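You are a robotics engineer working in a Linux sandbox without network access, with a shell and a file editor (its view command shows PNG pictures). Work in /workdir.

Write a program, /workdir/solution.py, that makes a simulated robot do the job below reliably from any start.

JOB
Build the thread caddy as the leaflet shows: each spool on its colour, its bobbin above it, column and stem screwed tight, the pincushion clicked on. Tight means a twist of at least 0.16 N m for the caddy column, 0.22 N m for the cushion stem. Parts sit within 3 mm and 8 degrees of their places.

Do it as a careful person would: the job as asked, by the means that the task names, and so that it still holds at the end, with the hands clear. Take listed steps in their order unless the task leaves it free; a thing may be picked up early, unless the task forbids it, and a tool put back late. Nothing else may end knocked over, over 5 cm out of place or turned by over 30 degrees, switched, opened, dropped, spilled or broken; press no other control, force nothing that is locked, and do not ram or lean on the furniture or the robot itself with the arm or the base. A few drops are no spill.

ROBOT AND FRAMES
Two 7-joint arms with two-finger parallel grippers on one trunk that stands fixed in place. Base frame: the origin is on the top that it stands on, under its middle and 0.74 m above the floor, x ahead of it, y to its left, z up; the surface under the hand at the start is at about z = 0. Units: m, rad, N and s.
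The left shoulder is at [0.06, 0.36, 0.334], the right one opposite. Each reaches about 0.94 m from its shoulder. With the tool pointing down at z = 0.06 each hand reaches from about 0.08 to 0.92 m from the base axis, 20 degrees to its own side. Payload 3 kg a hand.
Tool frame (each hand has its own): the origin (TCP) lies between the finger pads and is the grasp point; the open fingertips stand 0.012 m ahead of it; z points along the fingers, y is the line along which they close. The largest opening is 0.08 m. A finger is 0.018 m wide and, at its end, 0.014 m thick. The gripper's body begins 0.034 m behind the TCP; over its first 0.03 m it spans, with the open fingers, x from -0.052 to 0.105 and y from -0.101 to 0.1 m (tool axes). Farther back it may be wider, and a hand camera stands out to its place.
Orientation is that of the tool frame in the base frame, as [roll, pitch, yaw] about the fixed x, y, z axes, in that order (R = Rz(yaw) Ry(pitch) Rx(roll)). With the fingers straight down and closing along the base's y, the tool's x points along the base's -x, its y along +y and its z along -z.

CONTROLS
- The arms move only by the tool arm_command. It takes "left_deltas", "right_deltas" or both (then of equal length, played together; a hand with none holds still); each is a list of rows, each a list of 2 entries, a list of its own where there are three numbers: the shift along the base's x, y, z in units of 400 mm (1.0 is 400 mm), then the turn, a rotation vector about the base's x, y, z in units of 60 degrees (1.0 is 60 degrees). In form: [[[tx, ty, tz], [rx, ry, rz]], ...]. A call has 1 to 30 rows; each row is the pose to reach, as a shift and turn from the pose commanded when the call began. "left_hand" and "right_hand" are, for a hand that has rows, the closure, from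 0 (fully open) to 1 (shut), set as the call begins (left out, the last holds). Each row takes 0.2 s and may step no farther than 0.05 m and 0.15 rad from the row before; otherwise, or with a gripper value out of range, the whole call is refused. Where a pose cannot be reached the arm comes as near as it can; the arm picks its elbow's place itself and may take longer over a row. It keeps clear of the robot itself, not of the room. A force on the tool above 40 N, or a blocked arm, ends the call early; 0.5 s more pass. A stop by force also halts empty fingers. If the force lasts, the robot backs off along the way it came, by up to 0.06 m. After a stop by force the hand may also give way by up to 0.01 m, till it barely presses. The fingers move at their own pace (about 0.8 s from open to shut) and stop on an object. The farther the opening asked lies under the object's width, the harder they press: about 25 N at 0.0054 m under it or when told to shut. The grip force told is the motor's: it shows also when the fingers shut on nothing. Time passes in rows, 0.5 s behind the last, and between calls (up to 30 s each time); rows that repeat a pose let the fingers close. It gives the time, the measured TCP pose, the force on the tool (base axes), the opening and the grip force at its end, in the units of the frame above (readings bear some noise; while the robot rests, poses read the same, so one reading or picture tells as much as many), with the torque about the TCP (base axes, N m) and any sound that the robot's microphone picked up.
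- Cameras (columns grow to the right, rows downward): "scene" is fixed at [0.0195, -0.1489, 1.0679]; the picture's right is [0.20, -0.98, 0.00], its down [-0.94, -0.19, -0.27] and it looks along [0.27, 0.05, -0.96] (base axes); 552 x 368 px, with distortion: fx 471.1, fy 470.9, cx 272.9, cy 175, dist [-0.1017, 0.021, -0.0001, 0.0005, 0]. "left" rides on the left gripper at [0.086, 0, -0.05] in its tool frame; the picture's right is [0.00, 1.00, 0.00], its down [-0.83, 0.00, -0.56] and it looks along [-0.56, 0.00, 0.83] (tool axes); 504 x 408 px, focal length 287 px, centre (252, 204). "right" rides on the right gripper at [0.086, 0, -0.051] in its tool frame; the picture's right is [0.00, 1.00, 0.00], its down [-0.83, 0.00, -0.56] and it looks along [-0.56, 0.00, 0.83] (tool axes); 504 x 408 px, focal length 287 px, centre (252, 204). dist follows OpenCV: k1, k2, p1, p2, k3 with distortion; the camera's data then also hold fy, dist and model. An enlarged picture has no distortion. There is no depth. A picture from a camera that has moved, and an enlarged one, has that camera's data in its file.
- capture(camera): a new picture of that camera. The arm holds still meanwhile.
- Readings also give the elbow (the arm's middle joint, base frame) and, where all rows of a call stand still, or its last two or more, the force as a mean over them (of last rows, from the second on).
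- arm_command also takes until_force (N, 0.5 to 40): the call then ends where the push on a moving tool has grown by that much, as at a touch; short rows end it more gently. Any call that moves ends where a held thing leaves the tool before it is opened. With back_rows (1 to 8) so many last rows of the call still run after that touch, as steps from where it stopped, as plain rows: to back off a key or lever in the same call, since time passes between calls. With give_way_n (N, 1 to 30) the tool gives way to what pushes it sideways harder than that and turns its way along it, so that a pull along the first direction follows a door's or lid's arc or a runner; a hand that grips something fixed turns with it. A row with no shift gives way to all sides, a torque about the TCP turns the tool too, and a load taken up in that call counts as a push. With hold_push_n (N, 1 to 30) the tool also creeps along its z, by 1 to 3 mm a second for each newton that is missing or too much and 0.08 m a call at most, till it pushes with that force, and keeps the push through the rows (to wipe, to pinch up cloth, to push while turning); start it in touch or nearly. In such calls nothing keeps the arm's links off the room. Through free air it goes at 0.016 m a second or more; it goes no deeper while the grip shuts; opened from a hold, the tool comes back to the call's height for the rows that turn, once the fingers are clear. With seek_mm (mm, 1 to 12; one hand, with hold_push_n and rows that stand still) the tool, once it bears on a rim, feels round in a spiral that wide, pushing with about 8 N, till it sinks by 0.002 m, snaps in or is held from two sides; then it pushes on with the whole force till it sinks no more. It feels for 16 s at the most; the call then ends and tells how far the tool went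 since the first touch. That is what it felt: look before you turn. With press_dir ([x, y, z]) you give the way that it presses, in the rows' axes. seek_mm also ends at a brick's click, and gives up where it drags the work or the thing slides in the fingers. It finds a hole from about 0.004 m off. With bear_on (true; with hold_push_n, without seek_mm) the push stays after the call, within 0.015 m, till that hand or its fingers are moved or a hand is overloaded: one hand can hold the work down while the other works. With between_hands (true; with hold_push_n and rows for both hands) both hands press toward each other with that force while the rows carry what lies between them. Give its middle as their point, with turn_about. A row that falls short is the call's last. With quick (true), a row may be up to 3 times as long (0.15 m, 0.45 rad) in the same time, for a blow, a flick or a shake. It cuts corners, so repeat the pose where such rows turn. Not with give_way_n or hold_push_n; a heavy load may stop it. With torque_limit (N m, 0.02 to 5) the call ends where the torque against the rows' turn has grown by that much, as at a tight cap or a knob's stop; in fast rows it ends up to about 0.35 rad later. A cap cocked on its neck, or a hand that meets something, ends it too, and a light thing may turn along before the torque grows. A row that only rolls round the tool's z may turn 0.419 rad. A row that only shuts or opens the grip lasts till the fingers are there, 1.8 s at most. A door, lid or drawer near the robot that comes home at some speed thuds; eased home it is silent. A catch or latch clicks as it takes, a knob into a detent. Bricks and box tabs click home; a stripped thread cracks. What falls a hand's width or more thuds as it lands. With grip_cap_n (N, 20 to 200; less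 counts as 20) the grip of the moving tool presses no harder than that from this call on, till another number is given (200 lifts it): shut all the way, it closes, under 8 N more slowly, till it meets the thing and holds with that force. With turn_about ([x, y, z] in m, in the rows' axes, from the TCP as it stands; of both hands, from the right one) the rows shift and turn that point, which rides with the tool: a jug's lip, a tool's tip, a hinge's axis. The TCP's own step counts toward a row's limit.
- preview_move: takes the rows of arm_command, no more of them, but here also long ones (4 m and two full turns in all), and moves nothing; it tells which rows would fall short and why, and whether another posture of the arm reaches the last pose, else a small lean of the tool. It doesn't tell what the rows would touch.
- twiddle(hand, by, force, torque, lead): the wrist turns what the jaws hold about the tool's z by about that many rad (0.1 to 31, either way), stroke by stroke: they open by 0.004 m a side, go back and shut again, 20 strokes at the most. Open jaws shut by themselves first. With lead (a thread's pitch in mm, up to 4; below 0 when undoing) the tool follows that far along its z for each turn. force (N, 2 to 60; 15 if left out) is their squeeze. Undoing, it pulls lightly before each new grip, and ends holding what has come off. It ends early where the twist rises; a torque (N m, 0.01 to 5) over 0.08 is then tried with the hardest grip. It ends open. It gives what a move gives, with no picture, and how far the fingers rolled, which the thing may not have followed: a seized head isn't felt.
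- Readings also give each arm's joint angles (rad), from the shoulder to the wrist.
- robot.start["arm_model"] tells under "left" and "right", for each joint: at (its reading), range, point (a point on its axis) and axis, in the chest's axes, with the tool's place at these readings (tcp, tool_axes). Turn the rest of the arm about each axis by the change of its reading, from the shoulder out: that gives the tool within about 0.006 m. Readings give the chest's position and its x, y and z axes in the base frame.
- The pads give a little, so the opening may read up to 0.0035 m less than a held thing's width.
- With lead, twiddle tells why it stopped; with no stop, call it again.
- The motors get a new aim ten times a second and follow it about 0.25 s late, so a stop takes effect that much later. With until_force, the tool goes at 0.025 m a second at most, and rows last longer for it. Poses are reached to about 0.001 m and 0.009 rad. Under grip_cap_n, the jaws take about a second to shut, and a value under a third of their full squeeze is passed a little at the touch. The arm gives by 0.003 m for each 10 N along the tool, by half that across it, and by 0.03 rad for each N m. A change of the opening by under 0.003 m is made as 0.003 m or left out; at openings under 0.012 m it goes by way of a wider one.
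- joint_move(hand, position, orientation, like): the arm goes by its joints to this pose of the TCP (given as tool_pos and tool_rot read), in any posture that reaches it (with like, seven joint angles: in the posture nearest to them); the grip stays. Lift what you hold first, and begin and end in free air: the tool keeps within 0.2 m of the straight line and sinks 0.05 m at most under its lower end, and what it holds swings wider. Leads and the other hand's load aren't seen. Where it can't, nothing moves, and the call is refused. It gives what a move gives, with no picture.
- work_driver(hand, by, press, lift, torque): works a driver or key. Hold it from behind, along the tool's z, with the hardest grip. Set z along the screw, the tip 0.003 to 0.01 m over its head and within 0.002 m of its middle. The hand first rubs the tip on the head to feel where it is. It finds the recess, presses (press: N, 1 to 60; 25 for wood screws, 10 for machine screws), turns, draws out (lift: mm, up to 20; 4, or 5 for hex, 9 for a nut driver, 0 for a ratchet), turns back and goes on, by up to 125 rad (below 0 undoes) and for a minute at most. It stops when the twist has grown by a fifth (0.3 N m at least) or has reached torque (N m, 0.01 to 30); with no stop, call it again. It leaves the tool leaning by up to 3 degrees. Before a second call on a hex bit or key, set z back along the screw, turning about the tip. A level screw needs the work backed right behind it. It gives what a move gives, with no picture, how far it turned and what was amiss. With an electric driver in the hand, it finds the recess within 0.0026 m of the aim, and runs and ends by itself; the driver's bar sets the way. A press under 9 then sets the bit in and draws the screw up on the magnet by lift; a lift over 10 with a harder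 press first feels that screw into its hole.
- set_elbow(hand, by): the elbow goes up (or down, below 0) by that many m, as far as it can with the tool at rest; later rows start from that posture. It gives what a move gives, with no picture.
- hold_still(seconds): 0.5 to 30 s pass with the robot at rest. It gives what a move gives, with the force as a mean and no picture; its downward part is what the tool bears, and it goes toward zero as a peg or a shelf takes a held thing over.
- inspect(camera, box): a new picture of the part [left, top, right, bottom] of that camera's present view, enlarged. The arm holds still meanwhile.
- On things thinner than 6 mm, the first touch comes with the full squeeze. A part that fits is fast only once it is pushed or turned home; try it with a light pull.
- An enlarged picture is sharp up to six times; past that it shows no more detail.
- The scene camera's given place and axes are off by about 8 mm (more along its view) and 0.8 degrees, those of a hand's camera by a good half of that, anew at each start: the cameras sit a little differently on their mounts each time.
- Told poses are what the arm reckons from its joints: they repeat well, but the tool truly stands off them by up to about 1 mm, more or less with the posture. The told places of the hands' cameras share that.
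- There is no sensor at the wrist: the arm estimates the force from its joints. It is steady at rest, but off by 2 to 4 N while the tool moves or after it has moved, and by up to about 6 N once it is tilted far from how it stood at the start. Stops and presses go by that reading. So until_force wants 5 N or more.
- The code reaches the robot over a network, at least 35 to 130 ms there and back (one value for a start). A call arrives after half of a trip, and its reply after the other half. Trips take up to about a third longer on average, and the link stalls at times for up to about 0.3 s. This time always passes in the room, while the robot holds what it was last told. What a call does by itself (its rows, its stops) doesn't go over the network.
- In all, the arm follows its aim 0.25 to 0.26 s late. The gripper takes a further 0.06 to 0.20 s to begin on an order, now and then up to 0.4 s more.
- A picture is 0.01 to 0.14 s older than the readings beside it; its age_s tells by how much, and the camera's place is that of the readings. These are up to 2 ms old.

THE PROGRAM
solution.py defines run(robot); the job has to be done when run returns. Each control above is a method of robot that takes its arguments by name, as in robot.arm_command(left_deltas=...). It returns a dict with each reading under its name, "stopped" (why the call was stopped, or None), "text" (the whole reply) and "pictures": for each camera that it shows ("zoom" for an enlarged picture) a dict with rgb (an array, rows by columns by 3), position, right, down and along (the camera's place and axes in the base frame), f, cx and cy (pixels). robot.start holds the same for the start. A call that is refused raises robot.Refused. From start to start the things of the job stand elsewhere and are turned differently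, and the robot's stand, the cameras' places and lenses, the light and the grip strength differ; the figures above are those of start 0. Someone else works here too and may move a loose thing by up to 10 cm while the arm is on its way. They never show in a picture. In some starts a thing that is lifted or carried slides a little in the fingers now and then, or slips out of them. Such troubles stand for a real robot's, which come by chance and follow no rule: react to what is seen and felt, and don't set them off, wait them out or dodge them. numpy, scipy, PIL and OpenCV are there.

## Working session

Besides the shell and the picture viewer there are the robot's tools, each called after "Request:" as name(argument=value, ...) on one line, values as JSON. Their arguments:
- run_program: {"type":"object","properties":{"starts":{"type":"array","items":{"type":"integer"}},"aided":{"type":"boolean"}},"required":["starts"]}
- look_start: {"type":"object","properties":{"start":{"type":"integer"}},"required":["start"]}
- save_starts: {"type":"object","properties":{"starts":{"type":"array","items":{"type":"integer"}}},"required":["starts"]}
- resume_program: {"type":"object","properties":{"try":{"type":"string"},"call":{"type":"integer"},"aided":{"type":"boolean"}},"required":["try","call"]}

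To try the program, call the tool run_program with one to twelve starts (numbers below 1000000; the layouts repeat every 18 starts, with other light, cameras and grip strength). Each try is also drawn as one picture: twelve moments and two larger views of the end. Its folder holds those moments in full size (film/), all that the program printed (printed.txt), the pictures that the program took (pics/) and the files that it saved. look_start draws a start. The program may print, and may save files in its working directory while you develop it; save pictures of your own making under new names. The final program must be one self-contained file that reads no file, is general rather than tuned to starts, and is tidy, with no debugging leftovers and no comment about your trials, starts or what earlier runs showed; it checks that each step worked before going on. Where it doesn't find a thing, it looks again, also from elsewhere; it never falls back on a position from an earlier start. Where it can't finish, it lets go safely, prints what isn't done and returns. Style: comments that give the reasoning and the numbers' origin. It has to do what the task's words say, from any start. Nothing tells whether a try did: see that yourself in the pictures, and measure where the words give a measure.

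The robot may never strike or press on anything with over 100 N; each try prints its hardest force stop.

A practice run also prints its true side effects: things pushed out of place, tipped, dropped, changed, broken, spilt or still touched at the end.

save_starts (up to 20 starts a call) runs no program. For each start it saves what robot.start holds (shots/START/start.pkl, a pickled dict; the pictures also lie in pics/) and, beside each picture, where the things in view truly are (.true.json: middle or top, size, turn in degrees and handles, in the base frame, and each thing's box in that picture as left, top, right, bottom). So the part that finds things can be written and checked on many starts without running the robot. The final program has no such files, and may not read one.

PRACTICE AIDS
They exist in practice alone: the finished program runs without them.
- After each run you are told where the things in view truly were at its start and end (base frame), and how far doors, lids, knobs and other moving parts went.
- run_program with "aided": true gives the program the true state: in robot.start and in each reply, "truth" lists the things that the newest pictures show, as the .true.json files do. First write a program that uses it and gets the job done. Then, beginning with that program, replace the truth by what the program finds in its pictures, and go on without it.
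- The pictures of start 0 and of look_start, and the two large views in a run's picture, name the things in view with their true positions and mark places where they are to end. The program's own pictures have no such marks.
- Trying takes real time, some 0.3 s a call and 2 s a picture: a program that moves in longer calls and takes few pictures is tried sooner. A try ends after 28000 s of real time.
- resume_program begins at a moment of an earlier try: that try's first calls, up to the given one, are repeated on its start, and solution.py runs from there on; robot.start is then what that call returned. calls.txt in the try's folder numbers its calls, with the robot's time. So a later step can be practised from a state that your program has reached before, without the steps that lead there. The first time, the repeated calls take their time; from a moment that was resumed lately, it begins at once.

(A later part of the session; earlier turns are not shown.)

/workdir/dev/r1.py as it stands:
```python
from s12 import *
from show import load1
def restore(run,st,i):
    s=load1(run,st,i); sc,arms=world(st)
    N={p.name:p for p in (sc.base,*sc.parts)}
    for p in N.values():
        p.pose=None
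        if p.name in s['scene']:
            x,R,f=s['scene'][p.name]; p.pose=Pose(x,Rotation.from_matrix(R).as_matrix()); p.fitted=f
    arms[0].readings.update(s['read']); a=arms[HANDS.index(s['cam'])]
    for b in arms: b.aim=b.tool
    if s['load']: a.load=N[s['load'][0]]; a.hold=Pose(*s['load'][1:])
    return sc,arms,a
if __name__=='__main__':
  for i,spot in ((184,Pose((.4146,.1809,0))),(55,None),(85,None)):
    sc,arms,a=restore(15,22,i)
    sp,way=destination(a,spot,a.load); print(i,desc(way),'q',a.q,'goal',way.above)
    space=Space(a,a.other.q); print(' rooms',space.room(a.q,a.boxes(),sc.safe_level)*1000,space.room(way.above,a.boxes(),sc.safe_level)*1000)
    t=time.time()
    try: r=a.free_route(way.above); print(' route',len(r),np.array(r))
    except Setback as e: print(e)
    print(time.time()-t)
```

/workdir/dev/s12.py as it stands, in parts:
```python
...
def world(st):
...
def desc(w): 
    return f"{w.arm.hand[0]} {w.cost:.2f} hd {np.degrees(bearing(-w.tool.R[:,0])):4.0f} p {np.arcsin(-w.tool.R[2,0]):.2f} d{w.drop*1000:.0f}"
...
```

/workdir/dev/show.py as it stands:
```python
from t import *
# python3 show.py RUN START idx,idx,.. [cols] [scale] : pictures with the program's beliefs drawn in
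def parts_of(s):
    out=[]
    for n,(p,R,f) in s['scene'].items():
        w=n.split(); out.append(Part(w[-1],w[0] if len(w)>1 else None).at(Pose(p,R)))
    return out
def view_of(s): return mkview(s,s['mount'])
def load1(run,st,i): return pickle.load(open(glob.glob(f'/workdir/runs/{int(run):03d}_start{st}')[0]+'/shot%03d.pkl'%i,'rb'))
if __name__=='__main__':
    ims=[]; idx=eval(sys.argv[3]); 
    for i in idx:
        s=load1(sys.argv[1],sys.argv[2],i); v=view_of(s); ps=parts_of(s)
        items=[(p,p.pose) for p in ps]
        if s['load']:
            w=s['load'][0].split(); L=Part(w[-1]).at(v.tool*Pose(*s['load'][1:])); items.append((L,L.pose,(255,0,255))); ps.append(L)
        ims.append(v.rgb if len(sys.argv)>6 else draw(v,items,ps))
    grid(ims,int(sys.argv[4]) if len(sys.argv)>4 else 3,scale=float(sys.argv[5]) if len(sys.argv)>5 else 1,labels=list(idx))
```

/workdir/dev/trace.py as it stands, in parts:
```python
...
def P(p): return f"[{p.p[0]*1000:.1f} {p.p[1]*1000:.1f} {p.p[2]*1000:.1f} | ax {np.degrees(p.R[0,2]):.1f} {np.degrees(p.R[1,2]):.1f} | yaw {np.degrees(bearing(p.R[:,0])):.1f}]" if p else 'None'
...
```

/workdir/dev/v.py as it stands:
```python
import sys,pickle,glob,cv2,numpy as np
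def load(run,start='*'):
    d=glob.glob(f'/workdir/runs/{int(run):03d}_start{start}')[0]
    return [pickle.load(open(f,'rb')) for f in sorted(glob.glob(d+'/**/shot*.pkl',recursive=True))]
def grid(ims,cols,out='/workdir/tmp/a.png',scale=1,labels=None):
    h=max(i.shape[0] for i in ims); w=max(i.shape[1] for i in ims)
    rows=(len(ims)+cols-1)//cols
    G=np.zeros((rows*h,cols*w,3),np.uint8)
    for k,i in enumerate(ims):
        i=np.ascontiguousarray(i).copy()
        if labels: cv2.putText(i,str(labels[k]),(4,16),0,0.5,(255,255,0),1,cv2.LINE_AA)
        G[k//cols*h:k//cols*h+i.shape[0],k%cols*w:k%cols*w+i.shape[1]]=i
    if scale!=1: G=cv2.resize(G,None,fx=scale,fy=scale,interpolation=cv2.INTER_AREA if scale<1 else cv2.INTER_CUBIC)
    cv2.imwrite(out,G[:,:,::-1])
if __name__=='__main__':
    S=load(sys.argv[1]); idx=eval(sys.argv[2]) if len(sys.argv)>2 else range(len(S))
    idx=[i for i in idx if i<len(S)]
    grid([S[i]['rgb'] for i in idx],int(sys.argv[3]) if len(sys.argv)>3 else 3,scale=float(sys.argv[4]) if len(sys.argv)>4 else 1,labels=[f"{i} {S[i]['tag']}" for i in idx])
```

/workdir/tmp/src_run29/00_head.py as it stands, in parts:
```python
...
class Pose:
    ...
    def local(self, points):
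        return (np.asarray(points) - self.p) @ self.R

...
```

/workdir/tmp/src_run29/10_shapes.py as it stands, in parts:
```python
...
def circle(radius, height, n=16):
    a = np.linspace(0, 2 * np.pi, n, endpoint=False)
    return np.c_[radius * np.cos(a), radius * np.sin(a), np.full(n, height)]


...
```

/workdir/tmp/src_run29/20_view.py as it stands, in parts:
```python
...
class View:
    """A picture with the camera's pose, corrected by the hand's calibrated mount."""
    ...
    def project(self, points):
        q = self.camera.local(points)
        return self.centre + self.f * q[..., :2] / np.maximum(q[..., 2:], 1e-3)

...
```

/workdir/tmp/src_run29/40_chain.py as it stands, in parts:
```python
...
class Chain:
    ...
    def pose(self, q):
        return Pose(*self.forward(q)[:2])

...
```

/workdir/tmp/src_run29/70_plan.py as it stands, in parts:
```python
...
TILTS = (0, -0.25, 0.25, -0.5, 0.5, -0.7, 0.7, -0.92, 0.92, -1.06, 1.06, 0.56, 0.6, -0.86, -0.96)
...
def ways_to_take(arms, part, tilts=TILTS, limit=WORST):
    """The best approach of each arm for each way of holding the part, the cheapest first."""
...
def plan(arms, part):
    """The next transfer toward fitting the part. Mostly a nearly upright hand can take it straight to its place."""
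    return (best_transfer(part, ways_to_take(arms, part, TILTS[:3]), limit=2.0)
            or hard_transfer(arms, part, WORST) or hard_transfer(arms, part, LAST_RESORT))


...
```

View /workdir/runs/029_start59/film.png

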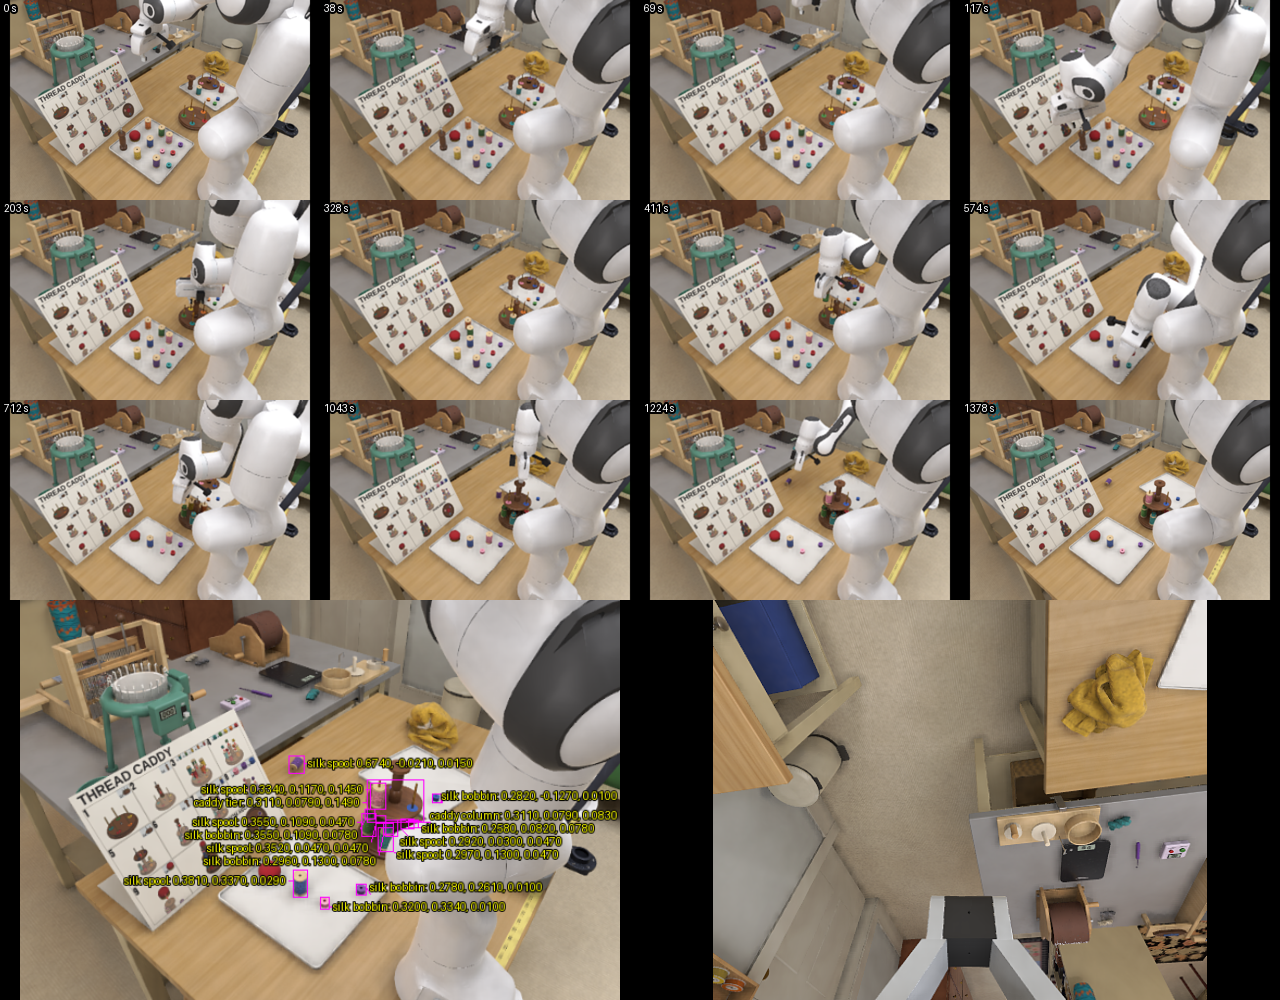

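View /workdir/tmp/a.png

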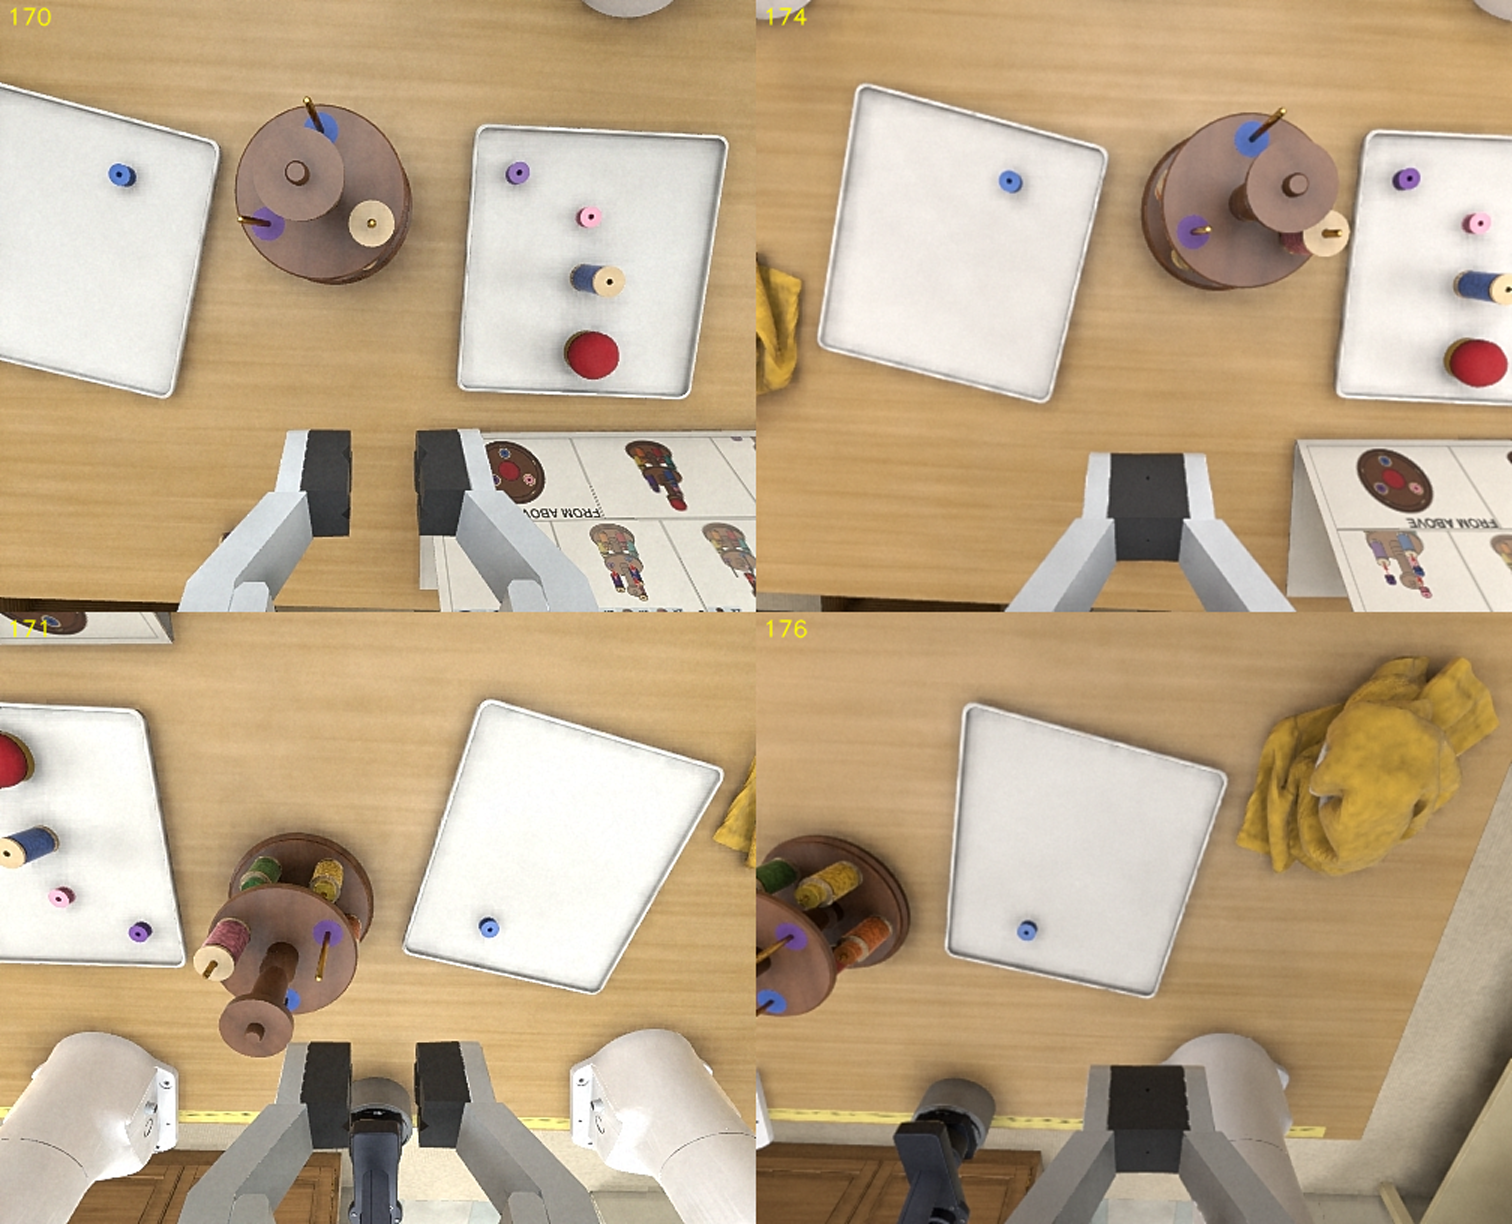

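```bash
cd /workdir/dev; cat > g1.py <<'E'
from r1 import *
sc,arms,a=restore(29,59,176)
part=[p for p in sc.parts if p.name=='purple spool'][0]
print(part.pose.p,part.pose.axis, sc.table.local(part.pose(part.middle)))
W=ways_to_take(arms,part,TILTS,10)
print(len(W)); 
for w in W[:10]: print(desc(w),w.hold.p*1000)
keep=sc.fixed
sc.fixed=sc.fixed[sc.fixed[:,3]!=0.15]
W=ways_to_take(arms,part,TILTS,10)
print('no counter',len(W)); 
for w in W[:10]: print(desc(w),w.hold.p*1000)
T=plan(arms,part); print(T and (desc(T.take),desc(T.put),T.spot and T.spot.p))
E
OMP_NUM_THREADS=1 timeout 500 python g1.py
```

```text
[ 0.68 -0.04  0.01] [-0.26  0.97  0.  ] [ 0.37 -0.08  0.01]
0
no counter 107
r 0.29 hd  105 p 0.00 d0 [-45.    0.    0.5]
r 0.55 hd  105 p 0.25 d0 [-43.02   0.    13.41]
r 0.59 hd  105 p 0.25 d0 [24.81  0.   -3.9 ]
r 0.59 hd  105 p 0.25 d0 [-23.64   0.     8.47]
r 0.84 hd  105 p 0.50 d0 [-37.89   0.    24.51]
r 0.84 hd  105 p 0.50 d0 [23.54  0.   -9.05]
r 0.84 hd  105 p 0.50 d0 [-20.34   0.    14.92]
r 0.89 hd  105 p 0.00 d0 [25.   0.   0.5]
r 0.89 hd  105 p 0.00 d0 [-25.    0.    0.5]
r 0.89 hd  -75 p -0.50 d0 [37.89  0.   24.51]
('r 1.56 hd  -75 p -0.86 d0', 'r 1.73 hd  119 p 0.71 d0', None)
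```

```bash
cd /workdir; cat src/20_view.py | head -80; cat dev/s5.py | head -30; cat dev/show.py; ls dev
```

```text
# ---------------------------------------------------------------- measuring in pictures

class View:
    """A picture with the camera's pose, corrected by the hand's calibrated mount."""

    def __init__(self, picture, hand, tool, gap, mount):
        self.rgb, self.hand, self.tool, self.gap = picture["rgb"], hand, tool, gap
        self.f = picture["f"]
        self.centre = np.array([picture["cx"], picture["cy"]]) - 0.5  # pixel i is centred on i + 0.5
        self.size = np.array(self.rgb.shape[1::-1])
        axes = Rotation.from_matrix(np.c_[picture["right"], picture["down"], picture["along"]]).as_matrix()
        self.told = Pose(picture["position"], axes)
        self.set_mount(mount)
        # On a log scale an edge is as strong in shade as in the light.
        self.log = cv2.GaussianBlur(np.log(self.rgb.astype(np.float32) + 25), (0, 0), 1.0)
        self._field = None

    def set_mount(self, mount):
        self.camera = self.told * Pose(mount[:3], turn(mount[3:]))
        self.eye = self.camera.p

    def project(self, points):
        q = self.camera.local(points)
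        return self.centre + self.f * q[..., :2] / np.maximum(q[..., 2:], 1e-3)

    def ray(self, pixel):
        q = (np.asarray(pixel, float) - self.centre) / self.f
        return unit(np.concatenate([q, np.ones_like(q[..., :1])], -1) @ self.camera.R.T)

    def on_level(self, pixel, z):
        ray = self.ray(pixel)
        return self.eye + ray * (z - self.eye[2]) / np.minimum(ray[..., 2:], -1e-3)

    def pixel_size(self, points):
        return np.maximum(self.camera.local(points)[..., 2], 1e-3) / self.f

    def shows(self, points, others=()):
        """Which points lie in the picture and are covered by neither a finger nor one of the others."""
        pixel = self.project(points)
        seen = np.all((pixel > 4) & (pixel < self.size - 5), -1) & (self.camera.local(points)[..., 2] > 0.02)
        eye = self.tool.local(self.eye)
        ray = self.tool.local(points) - eye + 1e-9
        for low, high in finger_boxes(self.gap):
            a, b = (low - 1.5 * MM - eye) / ray, (high + 1.5 * MM - eye) / ray
            enter, leave = np.minimum(a, b).max(-1), np.maximum(a, b).min(-1)
            seen &= (enter > leave) | (enter > 1)
        for other in others:
            seen[seen] = ~other.hides(points[seen], self.eye, other.pose, 0.8 * MM)
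        return seen

    def colours(self, points):
        return sample(self.rgb, self.project(points)).astype(float)

    @property
    def field(self):
        if self._field is None:
            self._field = edge_field(self.log)
        return self._field


def sample(image, pixels):
    """Bilinear samples at an array of pixel places (column, row) of any shape."""
    flat = np.asarray(pixels, np.float32).reshape(-1, 2)
    width = int(np.sqrt(len(flat))) + 1  # remap takes no more than 32767 rows or columns
    rows = np.pad(flat, ((0, width - len(flat) % width), (0, 0))).reshape(-1, width, 2)
    out = cv2.remap(image, rows, None, cv2.INTER_LINEAR, borderMode=cv2.BORDER_REPLICATE)
    return out.reshape(-1, *image.shape[2:])[:len(flat)].reshape(*np.shape(pixels)[:-1], *image.shape[2:])


def edge_field(log):
    """Each pixel's edge direction as a doubled angle, of length 1 at a clear edge
    and 0 on a plain face. Texture averages out in it and contrast does not count."""
    gx, gy = (cv2.Sobel(log, -1, *order, ksize=3, scale=1 / 8) for order in ((1, 0), (0, 1)))
    xx, xy, yy = dot(gx, gx), dot(gx, gy), dot(gy, gy)
    return np.dstack([xx - yy, 2 * xy]) / (xx + yy + 0.025 ** 2)[..., None]


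def doubled(normals):
    return np.stack([normals[..., 0] ** 2 - normals[..., 1] ** 2, 2 * normals[..., 0] * normals[..., 1]], -1)

from t import *
import time,json,pickle
RUNS={0:9,7:9,**{s:10 for s in (1,2,4,6,8,10,11,14,16,17)}}
def truth(st,S):
    T={}
    for f in glob.glob(f'/workdir/shots/{st}/pics/*.true.json'):
        for t in json.load(open(f))['things']: T[(t['name'],tuple(t['centre']))]=t
    for s in S:
        for t in s['truth'] or []: T[(t['name'],tuple(t['centre']))]=t
    return list(T.values())
def prep(st,tags=('full',)):
    S=load(RUNS[st],st); V=[mkview(s,np.zeros(6)) for s in S if s['tag'] in tags]
    full=[v for v in V if v.f<300]
    B=Part('base')
    sc,pose,v=max(((s,p,v) for v in full[1::4] for s,p in search(v,B,upright(np.radians(np.arange(0,72,6)),0))[:1]),key=lambda h:h[0])
    B.pose=by_dots([v],fit([v],B,pose,[.004,.004,0,0,0,.1]),LOWER)
    out={}
    for h in HANDS:
        out[h]=calibrate([v for v in V if v.hand==h],B)
    B.pose=out['left'][1]
    return S,V,B,out
if __name__=='__main__':
  for st in map(int,sys.argv[1:]):
    for tags in (('full',),('quad',)):
        if tags==('quad',): tags=('full','quad')
        t=time.time(); S,V,B,out=prep(st,tags)
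        for h in HANDS: m,p,n=out[h]; print(st,tags[-1],h,m[:3]*1000,np.degrees(m[3:]),p.p*1000,round(np.degrees(bearing(p.R[:,0])),2),n,round(time.time()-t,1))
from t import *
# python3 show.py RUN START idx,idx,.. [cols] [scale] : pictures with the program's beliefs drawn in
def parts_of(s):
    out=[]
    for n,(p,R,f) in s['scene'].items():
        w=n.split(); out.append(Part(w[-1],w[0] if len(w)>1 else None).at(Pose(p,R)))
    return out
def view_of(s): return mkview(s,s['mount'])
def load1(run,st,i): return pickle.load(open(glob.glob(f'/workdir/runs/{int(run):03d}_start{st}')[0]+'/shot%03d.pkl'%i,'rb'))
if __name__=='__main__':
    ims=[]; idx=eval(sys.argv[3]); 
    for i in idx:
        s=load1(sys.argv[1],sys.argv[2],i); v=view_of(s); ps=parts_of(s)
        items=[(p,p.pose) for p in ps]
        if s['load']:
            w=s['load'][0].split(); L=Part(w[-1]).at(v.tool*Pose(*s['load'][1:])); items.append((L,L.pose,(255,0,255))); ps.append(L)
        ims.append(v.rgb if len(sys.argv)>6 else draw(v,items,ps))
    grid(ims,int(sys.argv[4]) if len(sys.argv)>4 else 3,scale=float(sys.argv[5]) if len(sys.argv)>5 else 1,labels=list(idx))
a1.py
a2.py
a3.py
a4.py
c1.py
c2.py
c3.py
c4.py
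dims.py
e1.py
e10.py
e11.py
e12.py
e13.py
e14.py
e15.py
e16.py
e2.py
e20.py
e3.py
e4.py
e5.py
e6.py
e7.py
e8.py
e9.py
ed.py
f1.py
f2.py
f3.py
f4.py
f5.py
f6.py
f7.py
f8.py
f9.py
g1.py
h0.py
h1.py
h2.py
h3.py
h4.py
h5.py
k0.py
m1.py
m2.py
m3.py
m4.py
m5.py
m6.py
meas.py
meas2.py
meas3.py
mk.sh
o2.py
o3.py
orc.py
p1.py
p2.py
p3.py
p4.py
p5.py
p6.py
p7.py
pf.py
prof.py
r1.py
s1.py
s10.py
s10b.py
s11.py
s12.py
s13.py
s14.py
s15.py
s16.py
s17.py
s18.py
s19.py
s2.py
s20.py
s3.py
s4.py
s5.py
s6.py
s7.py
s8.py
s9.py
show.py
sm.py
t.py
t1.py
trace.py
v.py
xlib.py
y1.py
y2.py
y3.py
```

```bash
cd /workdir/dev; cat t.py; cat > g2.py <<'E'
from s12 import *
ims=[]
for st in (55,57,59,62,65,68,70,66,67):
    sc,arms=world(st); P=arms[0].robot.start['pictures']['scene']
    im=cv2.resize(P['rgb'],None,fx=1,fy=1).copy()
    v=View(P,'left',arms[0].tool,0.08,np.zeros(6))
    for x in (0.46,0.5,0.6,0.7):
        pts=v.project(sc.table(np.array([(x,y,0) for y in np.arange(-.8,.61,.1)])))
        for k,p in enumerate(pts): cv2.circle(im,tuple(int(c) for c in p),2,(255,0,0) if k!=8 else (0,0,255),-1)
    ims.append(im)
grid(ims,3,scale=1)
E
OMP_NUM_THREADS=1 timeout 500 python g2.py
```

```text
import glob,sys
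exec(''.join(open(f).read() for f in sorted(glob.glob('/workdir/src/[0-8]*.py'))))
from v import *
np.set_printoptions(precision=2,suppress=True,linewidth=170)
CAL3={'right':np.r_[np.array([3,-2.1,7])*MM,np.radians([.64,-.28,-.1])],'left':np.r_[np.array([-2.9,.7,-2.1])*MM,np.radians([-.1,-.17,.35])]}
def mkview(s,mount=None):
    h=s['cam']; r=s['read']
    tool=Pose(r[h+'_tool_pos'],Rotation.from_euler('xyz',r[h+'_tool_rot']).as_matrix())
    return View(s,h,tool,r[h+'_finger_gap'],CAL3[h] if mount is None else mount)
def draw(view,items,others=(),k=1):
    im=cv2.resize(view.rgb,None,fx=k,fy=k,interpolation=cv2.INTER_CUBIC)
    for part,pose,*col in items:
        _,px,_=outline(view,part,pose,[o for o in others if o is not part])
        for p in (px+0.5)*k-0.5: cv2.circle(im,tuple(np.round(p*16).astype(int)),10,col[0] if col else (0,255,255),-1,cv2.LINE_AA,4)
    return im
```

View /workdir/tmp/a.png

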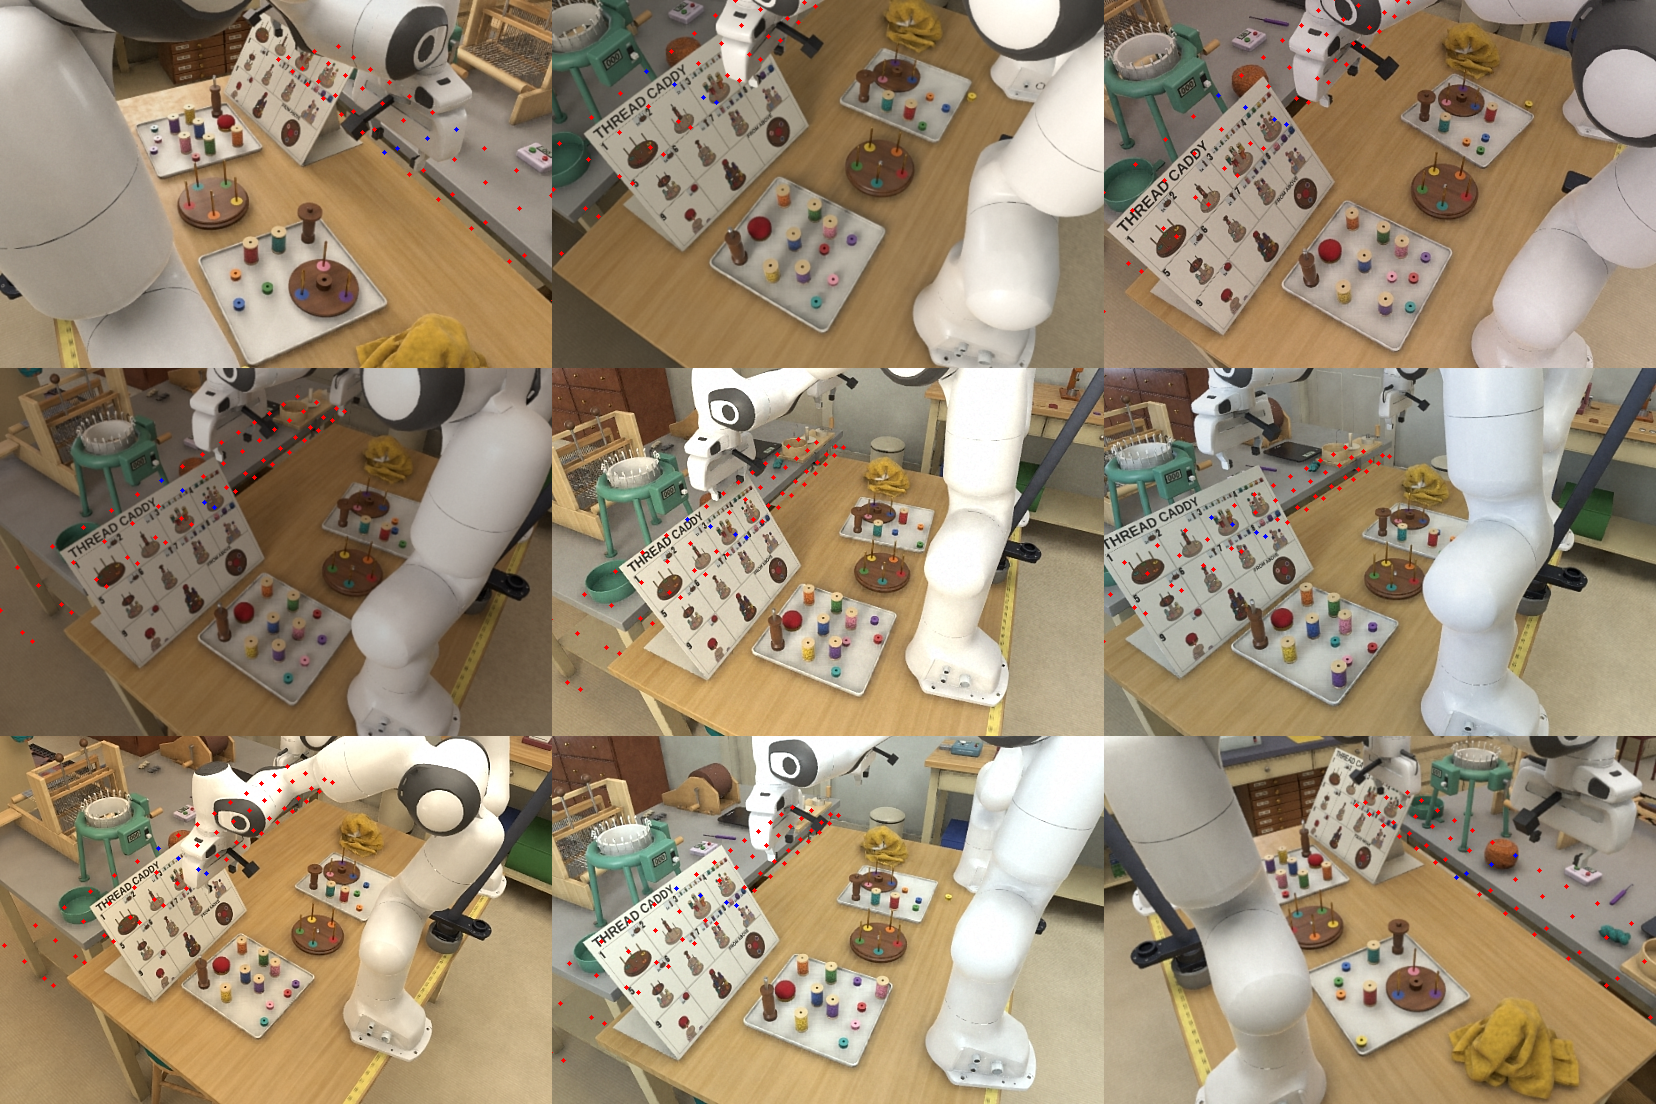

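```bash
cd /workdir/dev; cat > g3.py <<'E'
from s12 import *
ims=[]
for st in (67,69,70,65,55,66):
    sc,arms=world(st); P=arms[0].robot.start['pictures']['scene']
    v=View(P,'left',arms[0].tool,0.08,np.zeros(6))
    s=0.002
    xs=np.arange(1.15,0.35,-s); ys=np.arange(0.6,-1.0,-s)
    G=np.stack(np.meshgrid(xs,ys,indexing='ij'),-1); G=np.concatenate([G,0*G[...,:1]],-1)
    q=v.camera.local(sc.table(G)); q=q[...,:2]/q[...,2:]
    d=P.get('dist',[0]*5); r2=(q**2).sum(-1,keepdims=True); q=q*(1+d[0]*r2+d[1]*r2**2)
    px=v.centre+v.f*q
    im=cv2.remap(P['rgb'],px.astype(np.float32),None,cv2.INTER_CUBIC)
    for x in np.arange(.4,1.1,.1):
        for y in np.arange(-.9,.6,.1):
            cv2.circle(im,(int((0.6-y)/s),int((1.15-x)/s)),2,(0,0,255) if abs(y)<.01 or abs(x-.5)<.01 else (255,0,0),-1)
    ims.append(im)
grid(ims,2,scale=1)
E
OMP_NUM_THREADS=1 timeout 500 python g3.py
```

```text
(no output)
```

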